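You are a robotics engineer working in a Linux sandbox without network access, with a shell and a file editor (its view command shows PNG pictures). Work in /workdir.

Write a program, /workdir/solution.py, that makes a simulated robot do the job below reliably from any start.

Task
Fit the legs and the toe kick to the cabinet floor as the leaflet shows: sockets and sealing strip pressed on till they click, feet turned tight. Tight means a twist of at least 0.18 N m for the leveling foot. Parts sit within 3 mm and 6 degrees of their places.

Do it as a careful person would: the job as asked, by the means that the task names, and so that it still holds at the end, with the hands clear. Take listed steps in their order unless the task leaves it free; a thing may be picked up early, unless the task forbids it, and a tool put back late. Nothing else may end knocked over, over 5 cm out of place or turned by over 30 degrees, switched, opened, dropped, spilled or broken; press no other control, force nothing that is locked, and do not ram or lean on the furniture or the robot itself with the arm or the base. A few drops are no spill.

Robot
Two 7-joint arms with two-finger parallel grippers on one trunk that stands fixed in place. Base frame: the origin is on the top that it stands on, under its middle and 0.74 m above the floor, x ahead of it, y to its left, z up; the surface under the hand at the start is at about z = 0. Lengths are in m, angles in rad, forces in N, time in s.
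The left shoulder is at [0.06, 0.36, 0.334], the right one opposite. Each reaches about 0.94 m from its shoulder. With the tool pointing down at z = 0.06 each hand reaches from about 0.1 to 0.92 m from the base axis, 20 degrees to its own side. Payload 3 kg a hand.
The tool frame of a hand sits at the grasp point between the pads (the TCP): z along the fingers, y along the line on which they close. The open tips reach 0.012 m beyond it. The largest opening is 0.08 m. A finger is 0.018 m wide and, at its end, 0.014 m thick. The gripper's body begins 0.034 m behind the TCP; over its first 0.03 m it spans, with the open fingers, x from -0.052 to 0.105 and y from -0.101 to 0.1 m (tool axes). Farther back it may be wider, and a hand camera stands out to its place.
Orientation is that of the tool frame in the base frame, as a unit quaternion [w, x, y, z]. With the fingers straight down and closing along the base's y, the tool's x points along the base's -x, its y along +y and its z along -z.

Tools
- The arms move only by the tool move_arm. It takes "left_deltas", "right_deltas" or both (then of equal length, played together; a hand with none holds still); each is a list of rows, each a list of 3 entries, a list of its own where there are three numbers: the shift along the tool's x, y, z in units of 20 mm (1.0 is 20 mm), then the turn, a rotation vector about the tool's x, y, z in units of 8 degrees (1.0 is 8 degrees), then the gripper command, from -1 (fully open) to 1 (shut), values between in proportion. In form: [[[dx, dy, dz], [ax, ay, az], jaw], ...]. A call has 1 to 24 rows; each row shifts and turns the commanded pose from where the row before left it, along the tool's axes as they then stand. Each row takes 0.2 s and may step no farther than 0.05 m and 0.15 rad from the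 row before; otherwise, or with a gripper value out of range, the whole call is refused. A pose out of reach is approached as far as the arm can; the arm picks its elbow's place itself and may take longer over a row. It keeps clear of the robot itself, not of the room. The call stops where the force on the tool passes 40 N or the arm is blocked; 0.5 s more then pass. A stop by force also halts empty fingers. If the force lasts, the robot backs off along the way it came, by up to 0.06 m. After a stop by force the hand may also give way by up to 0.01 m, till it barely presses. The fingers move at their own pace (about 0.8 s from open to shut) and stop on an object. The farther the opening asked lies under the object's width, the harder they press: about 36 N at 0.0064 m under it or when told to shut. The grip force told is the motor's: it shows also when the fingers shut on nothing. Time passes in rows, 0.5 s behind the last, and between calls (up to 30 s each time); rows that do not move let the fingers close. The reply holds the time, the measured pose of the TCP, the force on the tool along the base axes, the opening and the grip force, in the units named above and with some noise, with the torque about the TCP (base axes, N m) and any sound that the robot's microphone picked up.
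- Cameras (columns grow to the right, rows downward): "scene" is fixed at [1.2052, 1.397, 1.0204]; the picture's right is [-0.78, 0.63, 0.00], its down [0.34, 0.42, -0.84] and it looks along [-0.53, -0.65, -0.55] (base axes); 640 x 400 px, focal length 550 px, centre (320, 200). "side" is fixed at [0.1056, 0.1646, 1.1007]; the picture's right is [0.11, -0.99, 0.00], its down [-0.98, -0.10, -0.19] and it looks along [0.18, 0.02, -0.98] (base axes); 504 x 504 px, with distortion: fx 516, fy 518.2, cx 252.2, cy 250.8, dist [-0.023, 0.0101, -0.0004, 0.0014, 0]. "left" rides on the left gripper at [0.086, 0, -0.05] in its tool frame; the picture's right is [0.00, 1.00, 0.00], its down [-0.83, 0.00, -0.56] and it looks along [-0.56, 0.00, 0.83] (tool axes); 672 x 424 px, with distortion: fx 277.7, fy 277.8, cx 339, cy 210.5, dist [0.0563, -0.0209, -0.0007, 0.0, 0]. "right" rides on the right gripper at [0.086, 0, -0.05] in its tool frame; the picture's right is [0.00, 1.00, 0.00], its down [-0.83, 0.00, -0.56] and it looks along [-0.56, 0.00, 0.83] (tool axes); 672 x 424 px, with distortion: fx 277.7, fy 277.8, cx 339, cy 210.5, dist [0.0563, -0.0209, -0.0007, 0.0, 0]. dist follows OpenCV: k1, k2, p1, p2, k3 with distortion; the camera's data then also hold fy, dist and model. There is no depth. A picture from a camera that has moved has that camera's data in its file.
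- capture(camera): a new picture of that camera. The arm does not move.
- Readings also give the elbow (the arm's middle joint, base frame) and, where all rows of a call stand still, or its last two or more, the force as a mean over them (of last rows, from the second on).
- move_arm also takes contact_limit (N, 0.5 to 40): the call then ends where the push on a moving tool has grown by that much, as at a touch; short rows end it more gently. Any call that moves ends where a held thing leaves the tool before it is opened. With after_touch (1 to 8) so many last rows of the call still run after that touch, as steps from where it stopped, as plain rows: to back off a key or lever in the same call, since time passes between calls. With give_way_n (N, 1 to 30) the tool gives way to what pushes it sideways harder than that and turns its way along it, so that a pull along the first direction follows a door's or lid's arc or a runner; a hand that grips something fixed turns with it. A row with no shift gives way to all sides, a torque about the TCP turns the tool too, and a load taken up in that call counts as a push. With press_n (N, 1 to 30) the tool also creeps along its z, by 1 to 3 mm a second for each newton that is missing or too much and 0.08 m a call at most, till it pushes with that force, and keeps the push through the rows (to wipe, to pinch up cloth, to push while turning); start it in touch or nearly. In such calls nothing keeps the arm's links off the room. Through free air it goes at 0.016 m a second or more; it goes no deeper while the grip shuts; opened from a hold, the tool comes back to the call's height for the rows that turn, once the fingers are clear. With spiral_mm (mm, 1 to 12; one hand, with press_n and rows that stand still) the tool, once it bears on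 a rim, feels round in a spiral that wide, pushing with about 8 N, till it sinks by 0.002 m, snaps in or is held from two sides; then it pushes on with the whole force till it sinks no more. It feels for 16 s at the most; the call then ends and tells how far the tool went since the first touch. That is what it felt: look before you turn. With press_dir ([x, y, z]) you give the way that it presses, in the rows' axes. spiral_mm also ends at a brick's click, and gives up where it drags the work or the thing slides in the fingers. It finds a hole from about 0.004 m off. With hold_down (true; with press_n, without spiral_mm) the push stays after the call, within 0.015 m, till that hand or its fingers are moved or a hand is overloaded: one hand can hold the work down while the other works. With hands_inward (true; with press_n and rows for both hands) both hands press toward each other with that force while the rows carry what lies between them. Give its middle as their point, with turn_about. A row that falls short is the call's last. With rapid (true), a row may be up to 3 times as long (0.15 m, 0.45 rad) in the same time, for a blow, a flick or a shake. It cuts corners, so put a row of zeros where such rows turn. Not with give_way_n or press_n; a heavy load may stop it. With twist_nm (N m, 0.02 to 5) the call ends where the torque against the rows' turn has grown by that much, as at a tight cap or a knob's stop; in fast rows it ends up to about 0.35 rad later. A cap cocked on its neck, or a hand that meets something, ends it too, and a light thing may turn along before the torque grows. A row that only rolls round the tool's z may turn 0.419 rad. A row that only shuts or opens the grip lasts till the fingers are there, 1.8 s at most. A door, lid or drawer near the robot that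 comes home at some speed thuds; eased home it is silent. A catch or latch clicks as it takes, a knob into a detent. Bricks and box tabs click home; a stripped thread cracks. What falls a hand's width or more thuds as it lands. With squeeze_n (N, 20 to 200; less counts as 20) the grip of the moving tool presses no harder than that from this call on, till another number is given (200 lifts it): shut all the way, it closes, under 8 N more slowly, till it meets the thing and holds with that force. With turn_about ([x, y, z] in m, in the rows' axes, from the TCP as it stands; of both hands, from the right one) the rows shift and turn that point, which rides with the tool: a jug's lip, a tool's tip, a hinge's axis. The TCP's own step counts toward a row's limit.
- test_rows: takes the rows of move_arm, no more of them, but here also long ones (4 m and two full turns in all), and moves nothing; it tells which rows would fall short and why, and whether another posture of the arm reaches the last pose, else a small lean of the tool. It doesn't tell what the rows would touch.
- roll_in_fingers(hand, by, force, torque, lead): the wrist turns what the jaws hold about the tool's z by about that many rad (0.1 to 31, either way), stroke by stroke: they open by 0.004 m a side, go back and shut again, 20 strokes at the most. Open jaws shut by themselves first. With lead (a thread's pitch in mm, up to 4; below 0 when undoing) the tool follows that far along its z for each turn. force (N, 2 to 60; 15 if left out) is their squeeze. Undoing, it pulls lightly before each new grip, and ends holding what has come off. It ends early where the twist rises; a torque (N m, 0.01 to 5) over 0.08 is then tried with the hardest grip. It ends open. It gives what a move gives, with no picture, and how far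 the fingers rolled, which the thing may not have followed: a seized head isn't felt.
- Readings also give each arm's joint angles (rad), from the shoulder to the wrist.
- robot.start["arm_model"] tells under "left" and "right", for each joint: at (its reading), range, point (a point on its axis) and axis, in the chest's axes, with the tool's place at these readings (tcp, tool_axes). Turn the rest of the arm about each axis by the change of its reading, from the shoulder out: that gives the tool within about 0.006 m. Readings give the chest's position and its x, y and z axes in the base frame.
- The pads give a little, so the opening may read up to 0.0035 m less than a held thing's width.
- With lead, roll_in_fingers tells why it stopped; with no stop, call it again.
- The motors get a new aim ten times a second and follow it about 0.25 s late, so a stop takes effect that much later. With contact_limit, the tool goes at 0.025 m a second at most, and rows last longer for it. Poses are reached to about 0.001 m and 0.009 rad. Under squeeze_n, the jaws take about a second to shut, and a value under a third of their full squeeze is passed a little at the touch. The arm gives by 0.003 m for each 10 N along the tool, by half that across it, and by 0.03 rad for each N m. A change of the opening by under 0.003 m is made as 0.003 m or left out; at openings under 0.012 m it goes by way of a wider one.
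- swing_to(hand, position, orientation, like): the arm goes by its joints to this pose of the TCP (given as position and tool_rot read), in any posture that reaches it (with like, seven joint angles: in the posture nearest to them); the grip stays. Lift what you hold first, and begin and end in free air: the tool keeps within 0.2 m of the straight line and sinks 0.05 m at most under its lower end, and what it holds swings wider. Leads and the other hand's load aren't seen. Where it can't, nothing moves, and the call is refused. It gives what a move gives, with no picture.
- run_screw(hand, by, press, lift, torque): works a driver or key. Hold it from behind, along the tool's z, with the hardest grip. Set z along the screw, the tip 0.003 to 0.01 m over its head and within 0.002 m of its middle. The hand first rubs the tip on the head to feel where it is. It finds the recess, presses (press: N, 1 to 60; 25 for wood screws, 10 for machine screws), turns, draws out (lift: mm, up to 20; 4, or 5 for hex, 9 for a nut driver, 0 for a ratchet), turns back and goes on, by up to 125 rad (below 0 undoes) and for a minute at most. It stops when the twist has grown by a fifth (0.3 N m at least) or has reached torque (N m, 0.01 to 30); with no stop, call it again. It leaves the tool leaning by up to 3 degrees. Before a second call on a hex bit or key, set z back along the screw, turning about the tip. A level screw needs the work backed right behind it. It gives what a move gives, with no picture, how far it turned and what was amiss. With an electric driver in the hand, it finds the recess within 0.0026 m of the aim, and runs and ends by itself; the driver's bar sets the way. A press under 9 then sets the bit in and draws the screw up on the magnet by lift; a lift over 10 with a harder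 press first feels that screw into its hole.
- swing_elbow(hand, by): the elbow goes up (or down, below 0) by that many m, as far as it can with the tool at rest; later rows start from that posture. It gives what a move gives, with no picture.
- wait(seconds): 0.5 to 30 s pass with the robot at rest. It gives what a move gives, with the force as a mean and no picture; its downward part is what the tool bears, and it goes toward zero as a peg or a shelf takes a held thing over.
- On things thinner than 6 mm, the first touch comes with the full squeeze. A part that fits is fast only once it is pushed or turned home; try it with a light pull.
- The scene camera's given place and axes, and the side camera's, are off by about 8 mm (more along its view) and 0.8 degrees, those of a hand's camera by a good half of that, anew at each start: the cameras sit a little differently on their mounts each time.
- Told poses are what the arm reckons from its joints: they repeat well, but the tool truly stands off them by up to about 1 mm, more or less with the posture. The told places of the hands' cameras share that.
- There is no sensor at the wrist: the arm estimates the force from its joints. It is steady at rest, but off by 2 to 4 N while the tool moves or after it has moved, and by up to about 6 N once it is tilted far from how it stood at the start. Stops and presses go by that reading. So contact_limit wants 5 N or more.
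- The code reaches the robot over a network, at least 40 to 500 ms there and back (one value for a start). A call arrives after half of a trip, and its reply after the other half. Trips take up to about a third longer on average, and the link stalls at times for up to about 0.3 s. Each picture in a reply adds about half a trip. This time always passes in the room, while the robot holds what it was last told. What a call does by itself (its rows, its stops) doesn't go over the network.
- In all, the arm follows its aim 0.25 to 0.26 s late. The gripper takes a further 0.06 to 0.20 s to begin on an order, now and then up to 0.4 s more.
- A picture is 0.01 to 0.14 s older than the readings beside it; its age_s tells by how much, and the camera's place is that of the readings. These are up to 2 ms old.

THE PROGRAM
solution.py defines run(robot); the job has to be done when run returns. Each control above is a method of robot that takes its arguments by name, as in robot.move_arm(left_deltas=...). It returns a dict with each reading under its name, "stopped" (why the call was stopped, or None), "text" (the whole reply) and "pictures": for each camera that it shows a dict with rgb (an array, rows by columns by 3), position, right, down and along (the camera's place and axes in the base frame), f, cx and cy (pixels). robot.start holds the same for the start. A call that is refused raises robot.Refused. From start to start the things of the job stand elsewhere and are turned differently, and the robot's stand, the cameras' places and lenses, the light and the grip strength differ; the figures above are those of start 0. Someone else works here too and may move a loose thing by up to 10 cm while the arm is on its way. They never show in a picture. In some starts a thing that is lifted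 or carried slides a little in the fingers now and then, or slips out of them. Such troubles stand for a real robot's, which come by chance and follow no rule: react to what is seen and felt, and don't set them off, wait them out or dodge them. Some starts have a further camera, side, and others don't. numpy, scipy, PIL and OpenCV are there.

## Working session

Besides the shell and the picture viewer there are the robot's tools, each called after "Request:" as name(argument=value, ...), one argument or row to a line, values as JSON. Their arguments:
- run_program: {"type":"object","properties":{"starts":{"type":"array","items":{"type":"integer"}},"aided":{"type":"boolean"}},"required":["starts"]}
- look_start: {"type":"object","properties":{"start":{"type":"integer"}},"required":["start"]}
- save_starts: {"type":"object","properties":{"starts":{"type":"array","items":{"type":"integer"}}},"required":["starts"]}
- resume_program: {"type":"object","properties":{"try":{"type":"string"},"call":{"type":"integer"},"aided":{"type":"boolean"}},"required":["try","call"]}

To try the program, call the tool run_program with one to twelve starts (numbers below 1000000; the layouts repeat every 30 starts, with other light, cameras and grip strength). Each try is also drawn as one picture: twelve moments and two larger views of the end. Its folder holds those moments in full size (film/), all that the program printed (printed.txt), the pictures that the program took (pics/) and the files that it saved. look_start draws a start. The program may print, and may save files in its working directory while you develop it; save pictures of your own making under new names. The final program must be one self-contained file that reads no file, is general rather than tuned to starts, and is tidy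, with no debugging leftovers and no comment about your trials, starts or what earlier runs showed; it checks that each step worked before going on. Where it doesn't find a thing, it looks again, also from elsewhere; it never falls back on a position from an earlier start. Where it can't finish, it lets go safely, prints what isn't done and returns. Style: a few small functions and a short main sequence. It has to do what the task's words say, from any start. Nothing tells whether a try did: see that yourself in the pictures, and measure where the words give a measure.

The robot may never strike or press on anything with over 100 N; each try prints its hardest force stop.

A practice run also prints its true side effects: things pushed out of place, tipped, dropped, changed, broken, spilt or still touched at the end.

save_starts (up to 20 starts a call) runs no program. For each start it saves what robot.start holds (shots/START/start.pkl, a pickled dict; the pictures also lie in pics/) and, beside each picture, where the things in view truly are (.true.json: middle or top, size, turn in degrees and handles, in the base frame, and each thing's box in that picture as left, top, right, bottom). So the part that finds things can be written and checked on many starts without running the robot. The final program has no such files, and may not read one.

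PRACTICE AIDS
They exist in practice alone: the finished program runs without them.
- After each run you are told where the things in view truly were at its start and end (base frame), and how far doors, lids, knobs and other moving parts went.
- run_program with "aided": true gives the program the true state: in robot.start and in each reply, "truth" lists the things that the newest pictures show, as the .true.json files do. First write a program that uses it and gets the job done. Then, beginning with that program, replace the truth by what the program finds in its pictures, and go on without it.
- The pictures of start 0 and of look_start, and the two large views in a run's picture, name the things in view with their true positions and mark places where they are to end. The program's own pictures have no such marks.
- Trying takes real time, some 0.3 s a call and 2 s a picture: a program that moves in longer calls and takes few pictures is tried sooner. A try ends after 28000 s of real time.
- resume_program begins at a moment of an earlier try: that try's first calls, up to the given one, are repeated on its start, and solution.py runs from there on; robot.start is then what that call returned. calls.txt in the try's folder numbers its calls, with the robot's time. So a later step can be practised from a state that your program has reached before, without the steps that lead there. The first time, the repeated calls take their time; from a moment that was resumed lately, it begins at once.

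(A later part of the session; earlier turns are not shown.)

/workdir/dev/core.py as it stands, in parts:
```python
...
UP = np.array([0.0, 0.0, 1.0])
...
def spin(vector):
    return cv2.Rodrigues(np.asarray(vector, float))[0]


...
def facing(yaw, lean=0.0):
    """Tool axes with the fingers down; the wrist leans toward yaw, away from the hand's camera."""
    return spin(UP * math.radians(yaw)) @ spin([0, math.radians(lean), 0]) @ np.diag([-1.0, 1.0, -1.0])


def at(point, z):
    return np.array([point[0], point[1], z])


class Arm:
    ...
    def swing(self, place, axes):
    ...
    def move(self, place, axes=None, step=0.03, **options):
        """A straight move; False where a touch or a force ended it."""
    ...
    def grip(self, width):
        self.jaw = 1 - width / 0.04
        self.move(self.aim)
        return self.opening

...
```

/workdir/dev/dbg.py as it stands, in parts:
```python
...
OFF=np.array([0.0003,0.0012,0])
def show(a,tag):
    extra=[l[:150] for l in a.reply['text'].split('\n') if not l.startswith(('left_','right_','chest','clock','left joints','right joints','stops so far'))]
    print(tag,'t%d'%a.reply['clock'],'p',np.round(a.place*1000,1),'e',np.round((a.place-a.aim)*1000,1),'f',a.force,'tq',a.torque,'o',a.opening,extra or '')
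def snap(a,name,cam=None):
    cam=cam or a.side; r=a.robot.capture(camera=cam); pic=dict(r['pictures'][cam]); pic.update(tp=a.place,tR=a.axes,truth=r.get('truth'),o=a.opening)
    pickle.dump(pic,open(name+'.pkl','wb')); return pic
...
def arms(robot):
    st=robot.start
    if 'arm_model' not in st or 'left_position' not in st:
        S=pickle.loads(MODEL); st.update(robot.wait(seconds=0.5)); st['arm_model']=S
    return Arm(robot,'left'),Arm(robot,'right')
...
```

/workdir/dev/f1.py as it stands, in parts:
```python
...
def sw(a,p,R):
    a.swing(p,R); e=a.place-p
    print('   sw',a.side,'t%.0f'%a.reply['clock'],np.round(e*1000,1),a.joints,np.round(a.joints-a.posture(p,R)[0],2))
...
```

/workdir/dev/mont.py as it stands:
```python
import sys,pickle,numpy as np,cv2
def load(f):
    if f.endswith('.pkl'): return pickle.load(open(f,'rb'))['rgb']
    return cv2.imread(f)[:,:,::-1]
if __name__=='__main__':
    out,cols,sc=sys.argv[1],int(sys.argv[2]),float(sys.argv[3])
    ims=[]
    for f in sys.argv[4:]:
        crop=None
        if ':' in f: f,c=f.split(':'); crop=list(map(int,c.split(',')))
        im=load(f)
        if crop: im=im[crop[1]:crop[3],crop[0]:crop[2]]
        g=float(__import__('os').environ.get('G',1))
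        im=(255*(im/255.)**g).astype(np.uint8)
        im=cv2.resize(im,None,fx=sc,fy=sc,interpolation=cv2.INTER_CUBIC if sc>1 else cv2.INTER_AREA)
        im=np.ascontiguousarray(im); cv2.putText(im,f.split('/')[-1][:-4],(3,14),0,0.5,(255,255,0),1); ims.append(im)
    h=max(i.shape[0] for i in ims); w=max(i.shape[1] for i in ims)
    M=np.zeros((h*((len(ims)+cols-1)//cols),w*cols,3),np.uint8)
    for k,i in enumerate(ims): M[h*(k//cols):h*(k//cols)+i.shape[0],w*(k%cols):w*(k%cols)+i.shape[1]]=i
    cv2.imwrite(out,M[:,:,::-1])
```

View /tmp/a.png

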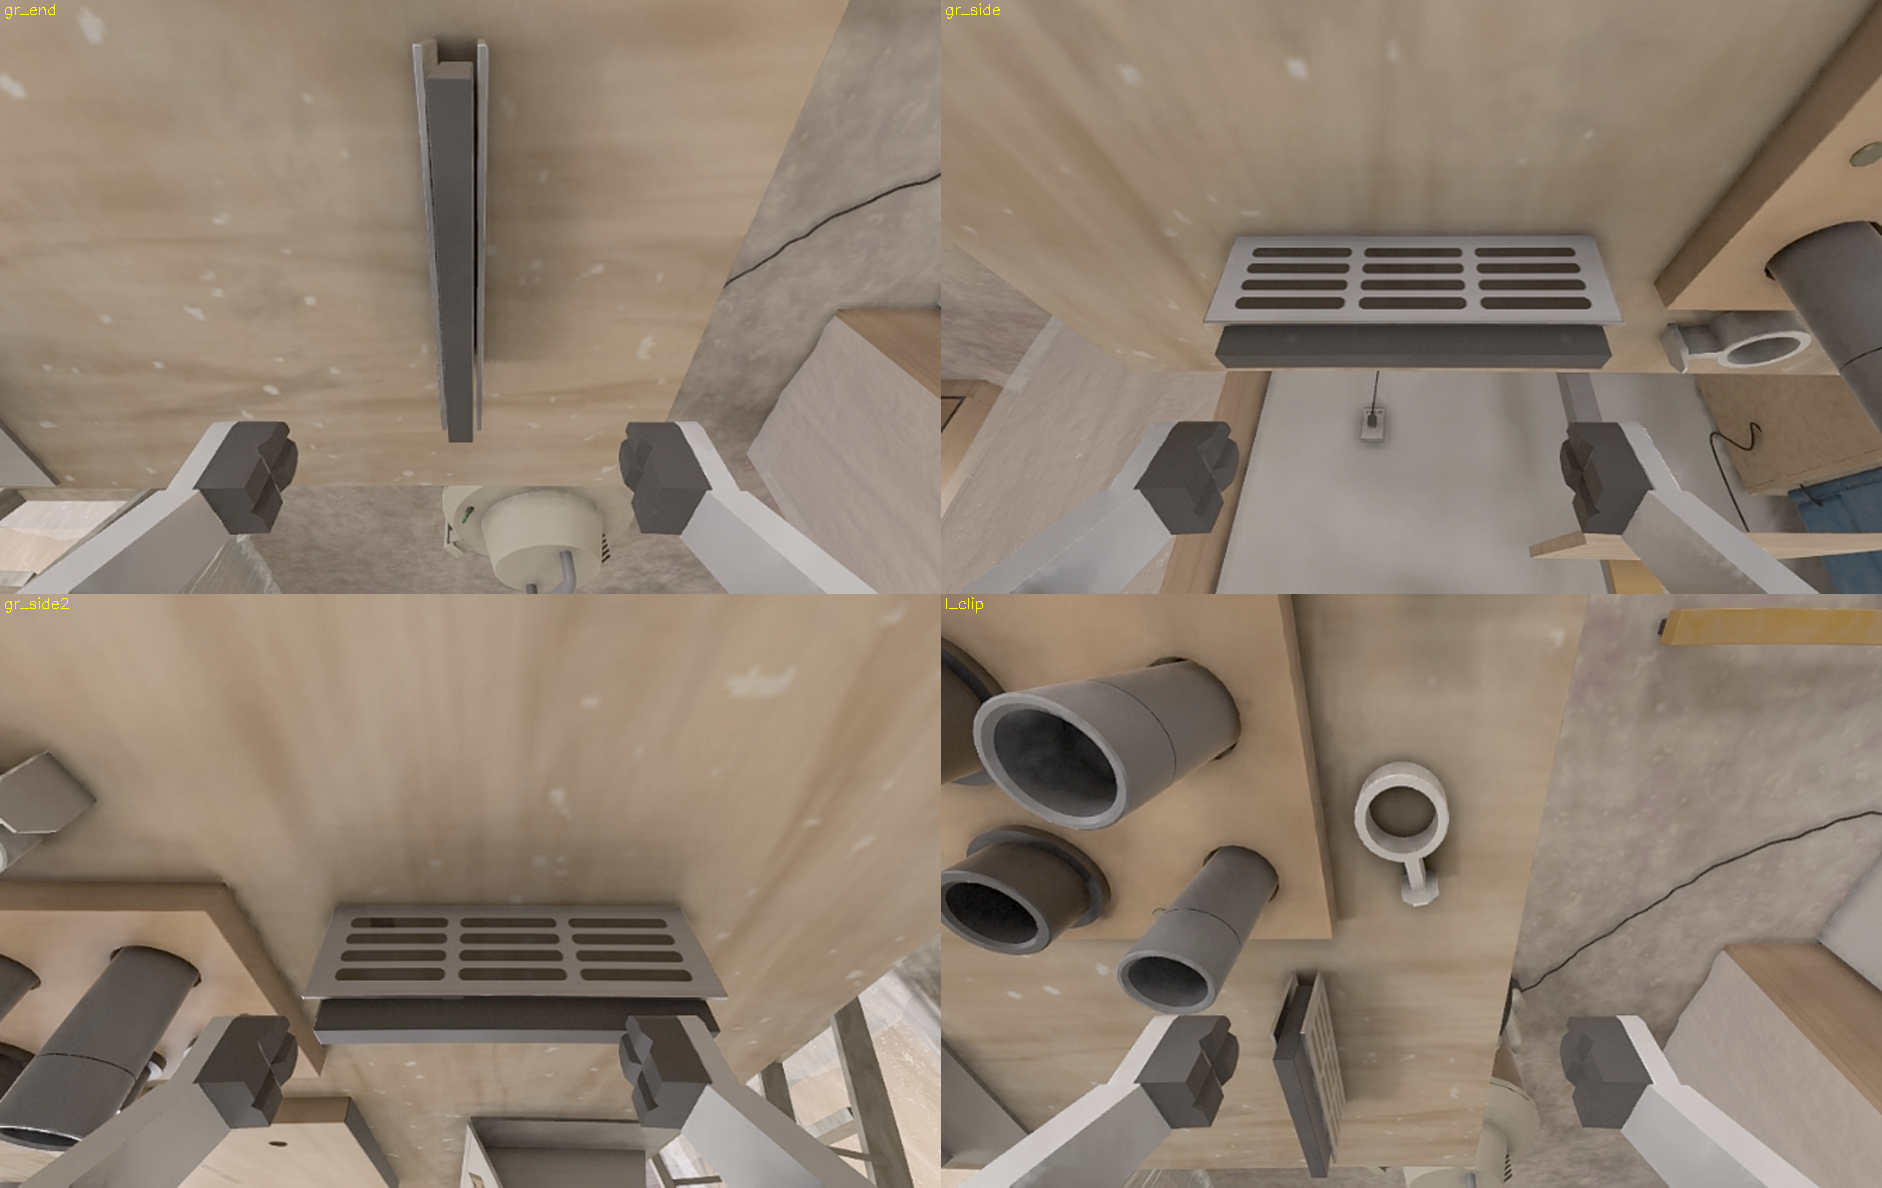

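```bash
cd /workdir; cat > dev/g1.py <<'EOF'
def tk(a,names=('toe kick','vent grille'),cam='scene'):
    T=[t for t in a.robot.capture(camera=cam)['truth'] if t['name'] in names]
    print('    ',[(t['centre'],t['yaw'],t['tilt'],t['foot_top_z']) for t in T])
def run(robot):
    L,R=arms(robot); R.jaw=1.0
    R.aim=R.place; R.grip(0.017); show(R,'rel'); tk(R); R.move(R.aim+0.03*UP,step=0.005); tk(R); R.move(at(R.aim,0.22)); snap(R,'g_kick'); sw(R,np.array([0.35,-0.3,0.3]),facing(0))
    L.move(at(L.aim,0.22)); g=np.array([0.597,0.553,0.044]); L.grip(0.04); sw(L,at(g,0.2),facing(0)); L.move(at(g,0.08)); L.move(g,step=0.01); snap(L,'g_pre'); L.grip(0); show(L,'grip'); snap(L,'g_grip'); tk(L)
    L.move(at(g,0.26),step=0.02); tk(L)
    p=np.array([0.466,0.1966,0.103]); sw(L,at(p,0.24),facing(-90)); snap(L,'g_high'); L.move(at(p,0.16)); show(L,'over'); snap(L,'g_over'); tk(L)
    for z in (0.153,0.150,0.146,0.13,0.11,0.101):
        ok=L.move(at(p,z),step=0.003); show(L,'z%d'%(z*1000)); tk(L); snap(L,'gz%d'%(z*1000))
        if not ok or L.force[2]>8: break
EOF
cat dev/core.py dev/dbg.py dev/f1.py dev/g1.py > solution.py
```

```text
(no output)
```

Request:
resume_program(
  try="036_start0",
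  call=630,
  aided=true,
)

```text
start 0: the program ran to its end; ended at 1023 s after 38 calls; force stops 0; side effects: plinth vent is still touched; picture: runs/037_start0/film.png
truly, at the start (base frame, m): leg tube middle [0.26, 0.54, 0.038], turned 0.0 degrees; leg tube middle [0.325, 0.54, 0.038], turned 0.0 degrees; leg tube middle [0.39, 0.54, 0.038], turned 0.0 degrees; leg tube middle [0.455, 0.54, 0.038], turned 0.0 degrees; toe kick clip middle [0.313, 0.615, 0.012], turned -90.0 degrees; toe kick clip middle [0.437, 0.611, 0.012], turned -78.0 degrees; toe kick middle [0.38, -0.146, 0.046], turned -180.0 degrees; vent grille middle [0.597, 0.553, 0.025], turned 0.0 degrees; leg socket middle [0.26, 0.46, 0.023], turned 0.0 degrees; leveling foot middle [0.255, -0.06, 0.022], turned 0.0 degrees; leg socket middle [0.325, 0.46, 0.023], turned 0.0 degrees; leveling foot middle [0.332, -0.06, 0.022], turned 0.0 degrees; leg socket middle [0.39, 0.46, 0.023], turned 0.0 degrees; leveling foot middle [0.409, -0.06, 0.022], turned 0.0 degrees; leg socket middle [0.455, 0.46, 0.023], turned 0.0 degrees; leveling foot middle [0.486, -0.06, 0.022], turned 0.0 degrees
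truly, at the end (base frame, m): leg tube middle [0.263, 0.095, 0.061], turned 111.0 degrees; leg tube middle [0.263, 0.295, 0.061], turned 136.0 degrees; leg tube middle [0.423, 0.095, 0.061], turned 125.0 degrees; leg tube middle [0.423, 0.295, 0.061], turned 155.0 degrees; toe kick clip middle [0.432, 0.095, 0.057], turned -88.0 degrees; toe kick clip middle [0.432, 0.296, 0.057], turned -89.0 degrees; toe kick middle [0.463, 0.197, 0.064], turned -90.0 degrees; vent grille middle [0.469, 0.201, 0.107], turned -90.0 degrees; leg socket middle [0.263, 0.095, 0.026], turned -62.0 degrees; leveling foot middle [0.263, 0.095, 0.1], turned 170.0 degrees; leg socket middle [0.263, 0.295, 0.026], turned -61.0 degrees; leveling foot middle [0.263, 0.295, 0.1], turned 45.0 degrees; leg socket middle [0.423, 0.095, 0.026], turned -62.0 degrees; leveling foot middle [0.423, 0.095, 0.1], turned -175.0 degrees; leg socket middle [0.423, 0.295, 0.026], turned -63.0 degrees; leveling foot middle [0.423, 0.295, 0.1], turned -104.0 degrees
rel t980 p [466.3 123.5 105.7] e [-0.2 -0.2  0.1] f [-0.5  1.1 -0.7] tq [-0.11 -0.03  0.05] o 0.0167 
     [([0.462, 0.197, 0.064], -90.0, 0, [0.018, 0.11]), ([0.597, 0.553, 0.025], 0.0, 0, [0.0, 0.051])]
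     [([0.462, 0.197, 0.064], -90.0, 0, [0.018, 0.11]), ([0.597, 0.553, 0.025], 0.0, 0, [0.0, 0.051])]
   sw right t988 [ 0.  -0.4  0. ] [ 0.197 -0.806  0.003  2.861  0.005  1.084  0.201] [-0.01 -0.    0.    0.    0.   -0.   -0.  ]
   sw left t994 [ 0.7 -0.1  0.1] [-0.326  0.237 -0.019  2.122  0.01   0.785 -0.354] [ 0.02  0.   -0.02 -0.    0.01  0.01 -0.01]
grip t999 p [597.2 552.9  43.9] e [ 0.2 -0.1 -0.1] f [2.  0.2 2.9] tq [-0.06  0.34  0.02] o 0.0161 
     [([0.462, 0.197, 0.064], -90.0, 0, [0.018, 0.11]), ([0.597, 0.553, 0.025], 0.0, 0, [0.0, 0.051])]
     [([0.462, 0.197, 0.064], -90.0, 0, [0.018, 0.11]), ([0.597, 0.553, 0.241], 0.0, 0, [0.216, 0.266])]
   sw left t1006 [-0.5 -0.2 -0.3] [ 0.368 -0.195  0.014  2.553  0.003  0.784 -1.189] [-0.01  0.    0.01  0.    0.   -0.   -0.  ]
over t1008 p [466.3 196.9 159.4] e [ 0.3  0.3 -0.6] f [-0.2  0.6  2.6] tq [-0.14  0.19  0.04] o 0.0161 
     [([0.462, 0.197, 0.064], -90.0, 0, [0.018, 0.11]), ([0.466, 0.197, 0.141], -90.0, 0, [0.116, 0.166])]
z153 t1010 p [466.3 196.9 152.7] e [ 0.3  0.3 -0.3] f [ 0.3 -0.6  2.2] tq [-0.04  0.24  0.02] o 0.0161 
     [([0.462, 0.197, 0.064], -90.0, 0, [0.018, 0.11]), ([0.466, 0.197, 0.134], -90.0, 0, [0.109, 0.16])]
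z150 t1013 p [466.4 196.7 150.2] e [0.4 0.1 0.2] f [ 0.1 -1.   2.6] tq [0.01 0.31 0.01] o 0.0161 
     [([0.462, 0.197, 0.064], -90.0, 0, [0.018, 0.11]), ([0.466, 0.197, 0.132], -90.0, 0, [0.106, 0.157])]
z146 t1015 p [466.7 196.7 147.3] e [0.7 0.1 1.3] f [-0.2 -1.9  6. ] tq [0.26 0.3  0.01] o 0.0161 
     [([0.462, 0.197, 0.064], -90.0, 0, [0.018, 0.11]), ([0.467, 0.197, 0.129], -90.0, 1, [0.103, 0.155])]
z130 t1018 p [467.1 195.5 131.8] e [ 1.1 -1.1  1.8] f [-0.8 -2.6  7.1] tq [0.28 0.1  0.  ] o 0.0161 
     [([0.462, 0.197, 0.064], -90.0, 0, [0.018, 0.11]), ([0.467, 0.199, 0.114], -90.0, 14, [0.073, 0.156])]
z110 t1021 p [468.8 196.1 121.7] e [ 2.8 -0.5 11.7] f [-4.1  3.  30.3] tq [ 0.08  0.31 -0.15] o 0.0163 
     [([0.463, 0.197, 0.064], -90.0, 1, [0.018, 0.11]), ([0.469, 0.201, 0.107], -90.0, 22, [0.057, 0.156])]
```

```bash
cd /workdir/runs; G=0.6 python3 ../dev/mont.py /tmp/a.png 4 1.7 037_start0/{g_pre,g_grip,g_high,g_over,gz153,gz150,gz146,gz130}.pkl:210,0,470,424; sed -n '630,670p' 037_start0/calls.txt | tr '\n' ';'
```

```text
630 978.4 s capture;631 980.2 s move_arm;632 980.5 s capture;633 982.7 s move_arm;634 983.1 s capture;635 984.8 s move_arm;636 985.1 s capture;637 988.2 s swing_to;638 989.9 s move_arm;639 991.4 s move_arm;640 993.9 s swing_to;641 995.7 s move_arm;642 997.4 s move_arm;643 997.7 s capture;644 999.3 s move_arm;645 999.7 s capture;646 1000.2 s capture;647 1003.5 s move_arm;648 1003.8 s capture;649 1006.2 s swing_to;650 1006.6 s capture;651 1008.2 s move_arm;652 1008.6 s capture;653 1009.1 s capture;654 1010.8 s move_arm;655 1011.1 s capture;656 1011.6 s capture;657 1013.1 s move_arm;658 1013.4 s capture;659 1013.9 s capture;660 1015.3 s move_arm;661 1015.7 s capture;662 1016.2 s capture;663 1018.5 s move_arm;664 1018.8 s capture;665 1019.3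 s capture;666 1021.7 s move_arm;667 1022.1 s capture;668 1022.6 s capture;
```

View /tmp/a.png

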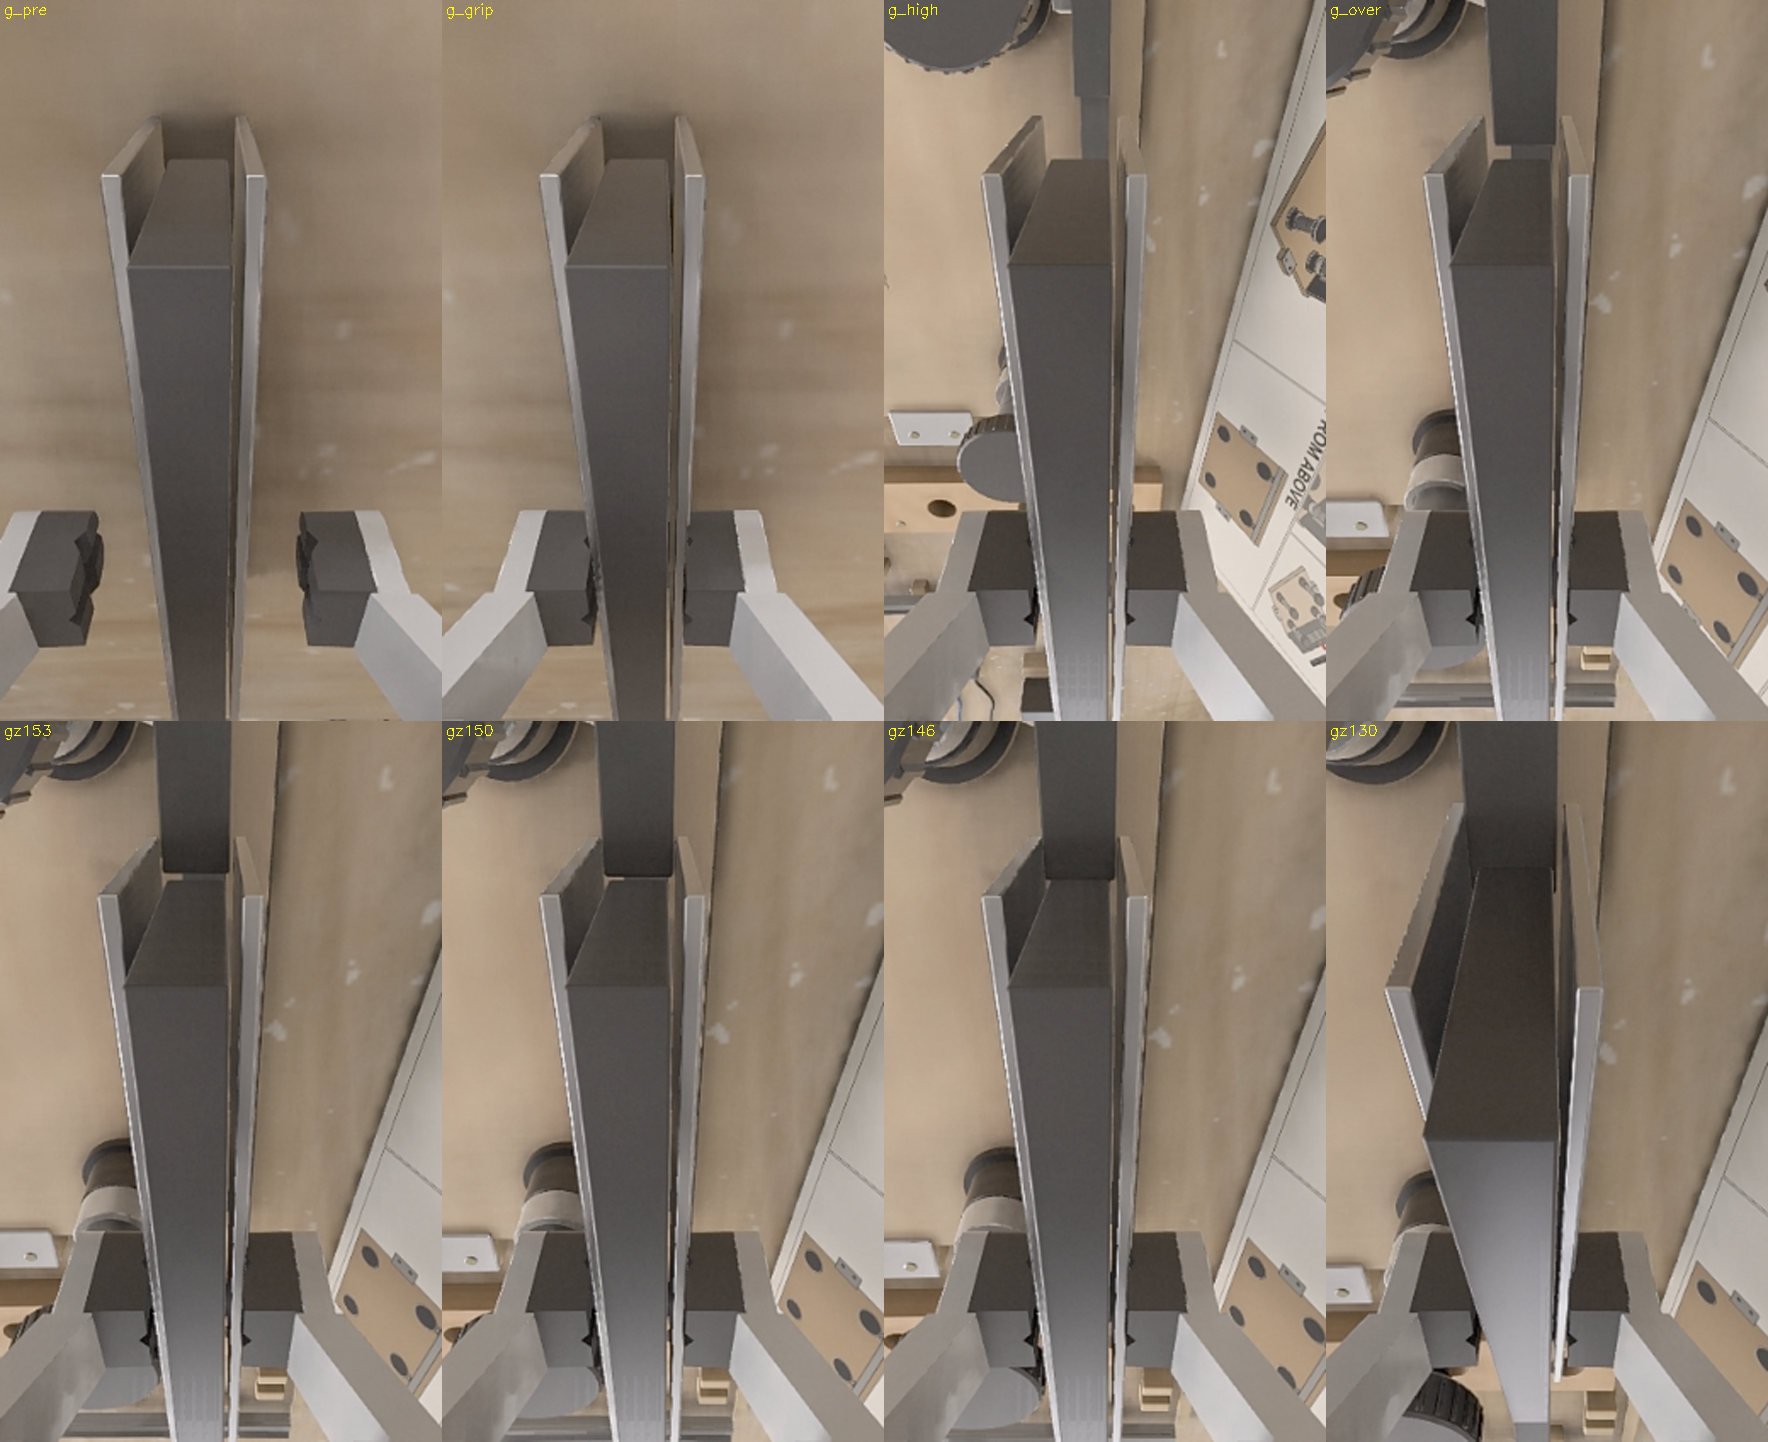

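```bash
cd /workdir; cat > dev/g2.py <<'EOF'
def tk(a,names=('toe kick','vent grille'),cam='scene'):
    T=[t for t in a.robot.capture(camera=cam)['truth'] if t['name'] in names]
    print('    ',[(t['centre'],t['yaw'],t['tilt'],t['foot_top_z']) for t in T])
def run(robot):
    L,R=arms(robot); L.jaw=1.0
    p=np.array([0.466,0.1966,0.103]); L.swing(at(p,0.16),facing(-90))
    sw(R,np.array([0.52,0.12,0.2]),facing(-20,-20)) if 0 else None
    for dy in (-0.5,-1,-1.5,-2,-2.5,-3,-3.5,-4):
        q=p+[0,dy/1000,0]
        L.move(at(q,0.152)); L.move(at(q,0.146),step=0.003); L.move(L.aim); show(L,'dy%.1f'%dy); snap(L,'gy%d'%(-dy*10))
        L.move(at(q,0.152))
    tk(L)
EOF
cat dev/core.py dev/dbg.py dev/f1.py dev/g2.py > solution.py
```

```text
(no output)
```

Request:
resume_program(
  try="037_start0",
  call=653,
  aided=true,
)

```text
start 0: the program ran to its end; ended at 1052 s after 42 calls; force stops 0; side effects: plinth vent is still touched; picture: runs/038_start0/film.png
truly, at the start (base frame, m): leg tube middle [0.26, 0.54, 0.038], turned 0.0 degrees; leg tube middle [0.325, 0.54, 0.038], turned 0.0 degrees; leg tube middle [0.39, 0.54, 0.038], turned 0.0 degrees; leg tube middle [0.455, 0.54, 0.038], turned 0.0 degrees; toe kick clip middle [0.313, 0.615, 0.012], turned -90.0 degrees; toe kick clip middle [0.437, 0.611, 0.012], turned -78.0 degrees; toe kick middle [0.38, -0.146, 0.046], turned -180.0 degrees; vent grille middle [0.597, 0.553, 0.025], turned 0.0 degrees; leg socket middle [0.26, 0.46, 0.023], turned 0.0 degrees; leveling foot middle [0.255, -0.06, 0.022], turned 0.0 degrees; leg socket middle [0.325, 0.46, 0.023], turned 0.0 degrees; leveling foot middle [0.332, -0.06, 0.022], turned 0.0 degrees; leg socket middle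 [0.39, 0.46, 0.023], turned 0.0 degrees; leveling foot middle [0.409, -0.06, 0.022], turned 0.0 degrees; leg socket middle [0.455, 0.46, 0.023], turned 0.0 degrees; leveling foot middle [0.486, -0.06, 0.022], turned 0.0 degrees
truly, at the end (base frame, m): leg tube middle [0.263, 0.095, 0.061], turned 111.0 degrees; leg tube middle [0.263, 0.295, 0.061], turned 136.0 degrees; leg tube middle [0.423, 0.095, 0.061], turned 125.0 degrees; leg tube middle [0.423, 0.295, 0.061], turned 155.0 degrees; toe kick clip middle [0.432, 0.095, 0.057], turned -89.0 degrees; toe kick clip middle [0.432, 0.295, 0.057], turned -89.0 degrees; toe kick middle [0.462, 0.197, 0.064], turned -90.0 degrees; vent grille middle [0.466, 0.193, 0.133], turned -90.0 degrees; leg socket middle [0.263, 0.095, 0.026], turned -62.0 degrees; leveling foot middle [0.263, 0.095, 0.1], turned 170.0 degrees; leg socket middle [0.263, 0.295, 0.026], turned -61.0 degrees; leveling foot middle [0.263, 0.295, 0.1], turned 45.0 degrees; leg socket middle [0.423, 0.095, 0.026], turned -62.0 degrees; leveling foot middle [0.423, 0.095, 0.1], turned -175.0 degrees; leg socket middle [0.423, 0.295, 0.026], turned -63.0 degrees; leveling foot middle [0.422, 0.295, 0.1], turned -104.0 degrees
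dy-0.5 t1014 p [466.1 196.5 146.2] e [0.1 0.4 0.2] f [-0.6  1.1  1.1] tq [-0.17  0.18  0.03] o 0.0161 
dy-1.0 t1019 p [466.1 195.3 147.4] e [ 0.1 -0.3  1.4] f [-0.5  1.2  5. ] tq [-0.44  0.17  0.01] o 0.0161 
dy-1.5 t1024 p [466.4 195.3 147.4] e [0.4 0.2 1.4] f [0.9 0.9 4.7] tq [-0.18  0.3  -0.03] o 0.0161 
dy-2.0 t1029 p [466.7 194.5 147.4] e [ 0.7 -0.1  1.4] f [1.1 0.6 5.3] tq [-0.19  0.4  -0.03] o 0.0161 
dy-2.5 t1034 p [466.3 193.9 147.3] e [ 0.3 -0.2  1.3] f [0.3 0.1 4.7] tq [-0.41  0.28 -0.05] o 0.0161 
dy-3.0 t1039 p [466.8 193.6 147.2] e [0.8 0.  1.2] f [0.1 0.4 5. ] tq [-0.18  0.2  -0.09] o 0.0161 
dy-3.5 t1044 p [466.2 192.8 146.8] e [ 0.2 -0.3  0.8] f [0.3 1.9 2.4] tq [-0.29  0.21  0.01] o 0.0161 
dy-4.0 t1050 p [466.  192.8 146.7] e [0.  0.2 0.7] f [0.6 1.  2.6] tq [-0.28  0.24 -0.03] o 0.0161 
     [([0.462, 0.197, 0.064], -90.0, 0, [0.018, 0.11]), ([0.466, 0.193, 0.133], -90.0, 1, [0.107, 0.16])]
```

```bash
cd /workdir; cat > dev/g3.py <<'EOF'
def tk(a,names=('toe kick','vent grille'),cam='scene'):
    T=[t for t in a.robot.capture(camera=cam)['truth'] if t['name'] in names]
    print('    ',[(t['centre'],t['yaw'],t['tilt'],t['foot_top_z']) for t in T])
def run(robot):
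    L,R=arms(robot); L.jaw=1.0
    p=np.array([0.466,0.196,0.103]); L.swing(at(p,0.16),facing(-90))
    for dx in (0.5,-0.5,1,-1,1.5,-1.5,2,-2,2.5,-2.5,3,-3):
        q=p+[dx/1000,0,0]
        L.move(at(q,0.157)); L.move(at(q,0.1505),step=0.003); L.move(L.aim); show(L,'dx%.1f'%dx); tk(L,('toe kick',))
        L.move(at(q,0.157))
    tk(L)
EOF
cat dev/core.py dev/dbg.py dev/f1.py dev/g3.py > solution.py
```

```text
(no output)
```

Request:
resume_program(
  try="037_start0",
  call=653,
  aided=true,
)

```text
start 0: the program ran to its end; ended at 1073 s after 62 calls; force stops 0; side effects: plinth vent is still touched; picture: runs/039_start0/film.png
truly, at the start (base frame, m): leg tube middle [0.26, 0.54, 0.038], turned 0.0 degrees; leg tube middle [0.325, 0.54, 0.038], turned 0.0 degrees; leg tube middle [0.39, 0.54, 0.038], turned 0.0 degrees; leg tube middle [0.455, 0.54, 0.038], turned 0.0 degrees; toe kick clip middle [0.313, 0.615, 0.012], turned -90.0 degrees; toe kick clip middle [0.437, 0.611, 0.012], turned -78.0 degrees; toe kick middle [0.38, -0.146, 0.046], turned -180.0 degrees; vent grille middle [0.597, 0.553, 0.025], turned 0.0 degrees; leg socket middle [0.26, 0.46, 0.023], turned 0.0 degrees; leveling foot middle [0.255, -0.06, 0.022], turned 0.0 degrees; leg socket middle [0.325, 0.46, 0.023], turned 0.0 degrees; leveling foot middle [0.332, -0.06, 0.022], turned 0.0 degrees; leg socket middle [0.39, 0.46, 0.023], turned 0.0 degrees; leveling foot middle [0.409, -0.06, 0.022], turned 0.0 degrees; leg socket middle [0.455, 0.46, 0.023], turned 0.0 degrees; leveling foot middle [0.486, -0.06, 0.022], turned 0.0 degrees
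truly, at the end (base frame, m): leg tube middle [0.263, 0.095, 0.061], turned 111.0 degrees; leg tube middle [0.263, 0.295, 0.061], turned 136.0 degrees; leg tube middle [0.423, 0.095, 0.061], turned 125.0 degrees; leg tube middle [0.423, 0.295, 0.061], turned 155.0 degrees; toe kick clip middle [0.432, 0.095, 0.057], turned -89.0 degrees; toe kick clip middle [0.432, 0.295, 0.057], turned -89.0 degrees; toe kick middle [0.462, 0.196, 0.064], turned -90.0 degrees; vent grille middle [0.463, 0.196, 0.137], turned -90.0 degrees; leg socket middle [0.263, 0.095, 0.026], turned -62.0 degrees; leveling foot middle [0.263, 0.095, 0.1], turned 170.0 degrees; leg socket middle [0.263, 0.295, 0.026], turned -61.0 degrees; leveling foot middle [0.263, 0.295, 0.1], turned 45.0 degrees; leg socket middle [0.423, 0.095, 0.026], turned -62.0 degrees; leveling foot middle [0.423, 0.095, 0.1], turned -175.0 degrees; leg socket middle [0.423, 0.295, 0.026], turned -63.0 degrees; leveling foot middle [0.422, 0.295, 0.1], turned -104.0 degrees
dx0.5 t1014 p [467.  196.1 150.4] e [ 0.5  0.1 -0.1] f [-0.7  1.1  1.4] tq [-0.23  0.16  0.02] o 0.0161 
     [([0.462, 0.197, 0.064], -90.0, 1, [0.018, 0.11])]
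dx-0.5 t1019 p [465.6 196.2 150.3] e [ 0.1  0.2 -0.2] f [-0.3  0.4  2. ] tq [-0.11  0.09  0.09] o 0.0161 
     [([0.462, 0.197, 0.064], -90.0, 0, [0.018, 0.11])]
dx1.0 t1024 p [467.1 196.2 150.4] e [ 0.1  0.2 -0.1] f [ 0.2 -0.2  2. ] tq [ 0.08  0.18 -0.02] o 0.0161 
     [([0.462, 0.197, 0.064], -90.0, 1, [0.018, 0.11])]
dx-1.0 t1029 p [465.4 195.8 150.5] e [ 0.4 -0.2  0. ] f [1.1 0.2 1.8] tq [-0.03  0.26 -0.01] o 0.0161 
     [([0.462, 0.197, 0.064], -90.0, 0, [0.018, 0.11])]
dx1.5 t1034 p [468.8 195.9 154. ] e [ 1.3 -0.1  3.5] f [-2.2  0.8 11.3] tq [-0.09  0.25 -0.1 ] o 0.0161 
     [([0.462, 0.197, 0.064], -90.0, 1, [0.018, 0.11])]
dx-1.5 t1039 p [464.7 196.4 149.6] e [ 0.2  0.4 -0.9] f [ 0.9 -2.2  1. ] tq [ 0.22  0.1  -0.15] o 0.0161 
     [([0.461, 0.197, 0.064], -90.0, 1, [0.018, 0.11])]
dx2.0 t1044 p [468.7 195.6 153.9] e [ 0.7 -0.4  3.4] f [-2.4  2.2  9.4] tq [-0.04  0.12  0.03] o 0.0161 
     [([0.462, 0.197, 0.064], -90.0, 0, [0.018, 0.11])]
dx-2.0 t1050 p [465.3 195.6 154.1] e [ 1.3 -0.4  3.6] f [-0.6  3.1  9.2] tq [-0.21  0.1  -0.03] o 0.0161 
     [([0.463, 0.196, 0.064], -90.0, 1, [0.018, 0.11])]
dx2.5 t1055 p [469.5 195.8 154. ] e [ 1.  -0.2  3.5] f [-3.3  1.6 10. ] tq [0.05 0.12 0.  ] o 0.0161 
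     [([0.462, 0.196, 0.064], -90.0, 0, [0.018, 0.11])]
dx-2.5 t1060 p [464.4 195.9 153.9] e [ 0.9 -0.1  3.4] f [-0.7 -0.6 12.7] tq [ 0.1   0.01 -0.12] o 0.0161 
     [([0.463, 0.196, 0.064], -90.0, 1, [0.018, 0.11])]
dx3.0 t1065 p [469.9 195.9 153.9] e [ 0.9 -0.1  3.4] f [-3.5  0.  11.2] tq [-0.13  0.04 -0.11] o 0.0161 
     [([0.462, 0.196, 0.064], -90.0, 0, [0.018, 0.11])]
dx-3.0 t1070 p [464.1 196.  153.9] e [1.1 0.  3.4] f [ 0.3  1.8 11.5] tq [-0.07  0.15 -0.1 ] o 0.0161 
     [([0.463, 0.196, 0.064], -90.0, 1, [0.018, 0.11])]
     [([0.462, 0.196, 0.064], -90.0, 0, [0.018, 0.11]), ([0.463, 0.196, 0.137], -90.0, 0, [0.112, 0.163])]
```

```bash
cd /workdir; cat > dev/g4.py <<'EOF'
def tk(a,names=('toe kick','vent grille'),cam='scene'):
    T=[t for t in a.robot.capture(camera=cam)['truth'] if t['name'] in names]
    print('    ',[(t['centre'],t['yaw'],t['tilt'],t['foot_top_z']) for t in T])
def run(robot):
    L,R=arms(robot); L.jaw=1.0
    p=np.array([0.466,0.196,0.103]); D=facing(-90); L.swing(at(p,0.17),D)
    corner=np.array([0,0.0645,-0.038]); wall=np.array([0.466,0.196+0.0645,0.110])
    def go(dy,dz,tilt,step=0.003):
        T=spin([-math.radians(tilt),0,0]); ok=L.move(wall+[0,dy/1000,dz/1000]-T@corner,T@D,step=step); show(L,'c %.1f %.1f'%(dy,dz)); tk(L)
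    go(-2,9,3); go(-2,1,3); go(-2,-4,3); go(1.5,-4,3); snap(L,'g_c'); go(1.5,-6,0); go(0,-12,0); go(-0.5,-30,0); go(-0.5,-42,0); go(-0.5,-45,0); go(-0.5,-48,0); snap(L,'g_in')
    L.move(L.aim+0.002*UP); L.grip(0.024); L.move(at(L.aim,0.14),step=0.01); L.move(at(L.aim,0.2)); snap(L,'g_done'); tk(L); sw(L,np.array([0.35,0.6,0.3]),facing(0))
    s=np.array([0.38,-0.215,0.0])+OFF; R.grip(0.04); sw(R,at(s,0.2),facing(0,0)); snap(R,'s_top'); tk(R,('sealing strip',),'right')
    R.move(at(s,0.05)+[0.14,0,0],facing(0,0)); snap(R,'s_mid'); R.move(at(s,0.1)); sw(R,np.array([0.45,-0.215,0.2]),facing(180,30)); R.move(np.array([0.5,-0.215,0.06]),facing(180,0)); snap(R,'s_end'); R.move(np.array([0.52,-0.215,0.06]),facing(180,-25)); snap(R,'s_end2'); R.move(np.array([0.45,-0.215,0.2]),facing(180,0))
EOF
cat dev/core.py dev/dbg.py dev/f1.py dev/g4.py > solution.py
```

```text
(no output)
```

Request:
resume_program(
  try="037_start0",
  call=653,
  aided=true,
)

```text
start 0: the program ran to its end; ended at 1061 s after 43 calls; force stops 0; side effects: none; picture: runs/040_start0/film.png
truly, at the start (base frame, m): leg tube middle [0.26, 0.54, 0.038], turned 0.0 degrees; leg tube middle [0.325, 0.54, 0.038], turned 0.0 degrees; leg tube middle [0.39, 0.54, 0.038], turned 0.0 degrees; leg tube middle [0.455, 0.54, 0.038], turned 0.0 degrees; toe kick clip middle [0.313, 0.615, 0.012], turned -90.0 degrees; toe kick clip middle [0.437, 0.611, 0.012], turned -78.0 degrees; toe kick middle [0.38, -0.146, 0.046], turned -180.0 degrees; vent grille middle [0.597, 0.553, 0.025], turned 0.0 degrees; leg socket middle [0.26, 0.46, 0.023], turned 0.0 degrees; leveling foot middle [0.255, -0.06, 0.022], turned 0.0 degrees; leg socket middle [0.325, 0.46, 0.023], turned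 0.0 degrees; leveling foot middle [0.332, -0.06, 0.022], turned 0.0 degrees; leg socket middle [0.39, 0.46, 0.023], turned 0.0 degrees; leveling foot middle [0.409, -0.06, 0.022], turned 0.0 degrees; leg socket middle [0.455, 0.46, 0.023], turned 0.0 degrees; leveling foot middle [0.486, -0.06, 0.022], turned 0.0 degrees
truly, at the end (base frame, m): leg tube middle [0.263, 0.095, 0.061], turned 111.0 degrees; leg tube middle [0.263, 0.295, 0.061], turned 136.0 degrees; leg tube middle [0.423, 0.095, 0.061], turned 125.0 degrees; leg tube middle [0.423, 0.295, 0.061], turned 155.0 degrees; toe kick clip middle [0.432, 0.096, 0.057], turned -88.0 degrees; toe kick clip middle [0.432, 0.296, 0.057], turned -88.0 degrees; toe kick middle [0.462, 0.196, 0.064], turned -90.0 degrees; vent grille middle [0.467, 0.196, 0.084], turned -90.0 degrees; leg socket middle [0.263, 0.095, 0.026], turned -62.0 degrees; leveling foot middle [0.263, 0.095, 0.1], turned 170.0 degrees; leg socket middle [0.263, 0.295, 0.026], turned -61.0 degrees; leveling foot middle [0.263, 0.295, 0.1], turned 45.0 degrees; leg socket middle [0.423, 0.095, 0.026], turned -62.0 degrees; leveling foot middle [0.423, 0.095, 0.1], turned -175.0 degrees; leg socket middle [0.423, 0.295, 0.026], turned -63.0 degrees; leveling foot middle [0.422, 0.295, 0.1], turned -104.0 degrees
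, ([0.466, 0.196, 0.142], -90.0, 3, [0.113, 0.171])]
c -2.0 1.0 t1014 p [466.2 196.3 152.5] e [0.2 0.2 0.2] f [-0.6  1.7  1.2] tq [-0.18  0.04 -0.12] o 0.0161 
     [([0.462, 0.197, 0.064], -90.0, 0, [0.018, 0.11]), ([0.466, 0.196, 0.133], -90.0, 3, [0.105, 0.162])]
c -2.0 -4.0 t1015 p [466.4 196.4 147.1] e [ 0.4  0.3 -0.2] f [-1.6  0.6  0.7] tq [-0.05 -0.04  0.02] o 0.0161 
     [([0.462, 0.197, 0.064], -90.0, 0, [0.018, 0.11]), ([0.466, 0.196, 0.129], -90.0, 3, [0.1, 0.157])]
c 1.5 -4.0 t1017 p [466.7 199.1 146.9] e [ 0.7 -0.5 -0.4] f [-1.2  0.1  0.9] tq [-0.23 -0.01 -0.1 ] o 0.0161 
     [([0.462, 0.197, 0.064], -90.0, 0, [0.018, 0.11]), ([0.467, 0.199, 0.128], -90.0, 3, [0.099, 0.157])]
c 1.5 -6.0 t1020 p [466.3 197.5 141.3] e [ 0.3  0.  -0.7] f [-1.1 -0.6 -0.1] tq [0.   0.14 0.01] o 0.0161 
     [([0.462, 0.197, 0.064], -90.0, 0, [0.018, 0.11]), ([0.466, 0.198, 0.124], -90.0, 0, [0.098, 0.149])]
c 0.0 -12.0 t1022 p [465.9 196.3 135.1] e [-0.1  0.3 -0.9] f [-1.9 -0.8  1.8] tq [ 0.01 -0.02 -0.02] o 0.0161 
     [([0.462, 0.197, 0.064], -90.0, 0, [0.018, 0.11]), ([0.466, 0.197, 0.117], -90.0, 0, [0.091, 0.142])]
c -0.5 -30.0 t1024 p [466.4 195.3 117.9] e [ 0.4 -0.2 -0.1] f [-1.4 -0.2  2.1] tq [ 0.01  0.04 -0.1 ] o 0.0161 
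     [([0.462, 0.196, 0.064], -90.0, 0, [0.018, 0.11]), ([0.466, 0.196, 0.099], -90.0, 0, [0.074, 0.125])]
c -0.5 -42.0 t1026 p [466.4 195.5 106.2] e [ 0.4 -0.   0.2] f [-1.5  1.2  2. ] tq [-0.15  0.07 -0.03] o 0.0161 
     [([0.462, 0.196, 0.064], -90.0, 0, [0.018, 0.11]), ([0.466, 0.196, 0.087], -90.0, 0, [0.062, 0.113])]
c -0.5 -45.0 t1028 p [466.3 195.5 103.1] e [0.3 0.  0.1] f [0.  0.6 2.2] tq [-0.18  0.23 -0.03] o 0.0161 
     [([0.462, 0.196, 0.064], -90.0, 0, [0.018, 0.11]), ([0.466, 0.196, 0.084], -90.0, 0, [0.059, 0.11])]
c -0.5 -48.0 t1030 p [466.8 195.3 103.1] e [ 0.8 -0.2  3.1] f [-1.4  2.2 10. ] tq [-0.22  0.3  -0.04] o 0.0161 
     [([0.462, 0.196, 0.064], -90.0, 0, [0.018, 0.11]), ([0.467, 0.196, 0.084], -90.0, 0, [0.059, 0.11])]
     [([0.462, 0.196, 0.064], -90.0, 0, [0.018, 0.11]), ([0.467, 0.196, 0.084], -90.0, 0, [0.059, 0.11])]
   sw left t1041 [-0.6  0.5  0. ] [-0.667 -0.494 -0.028  2.651 -0.009  0.983 -0.684] [ 0.02 -0.   -0.03 -0.   -0.01  0.    0.01]
   sw right t1044 [-0.2  0.1 -0.2] [ 0.412 -0.372  0.017  2.85   0.01   0.661  0.422] [-0.02 -0.    0.02  0.    0.01 -0.   -0.01]
     []
   sw right t1054 [0.1 0.6 0.2] [ 0.312 -0.211 -0.106  2.803 -1.306  0.126 -1.67 ] [-0.05 -0.    0.05  0.    0.02 -0.01 -0.02]
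```

```bash
cd /workdir/runs; G=0.6 python3 ../dev/mont.py /tmp/a.png 3 0.95 040_start0/{g_in,g_done,s_top,s_mid,s_end,s_end2}.pkl; tail -3 040_start0/calls.txt
```

```text
694 1057.9 s move_arm
695 1058.2 s capture
696 1060.4 s move_arm
```

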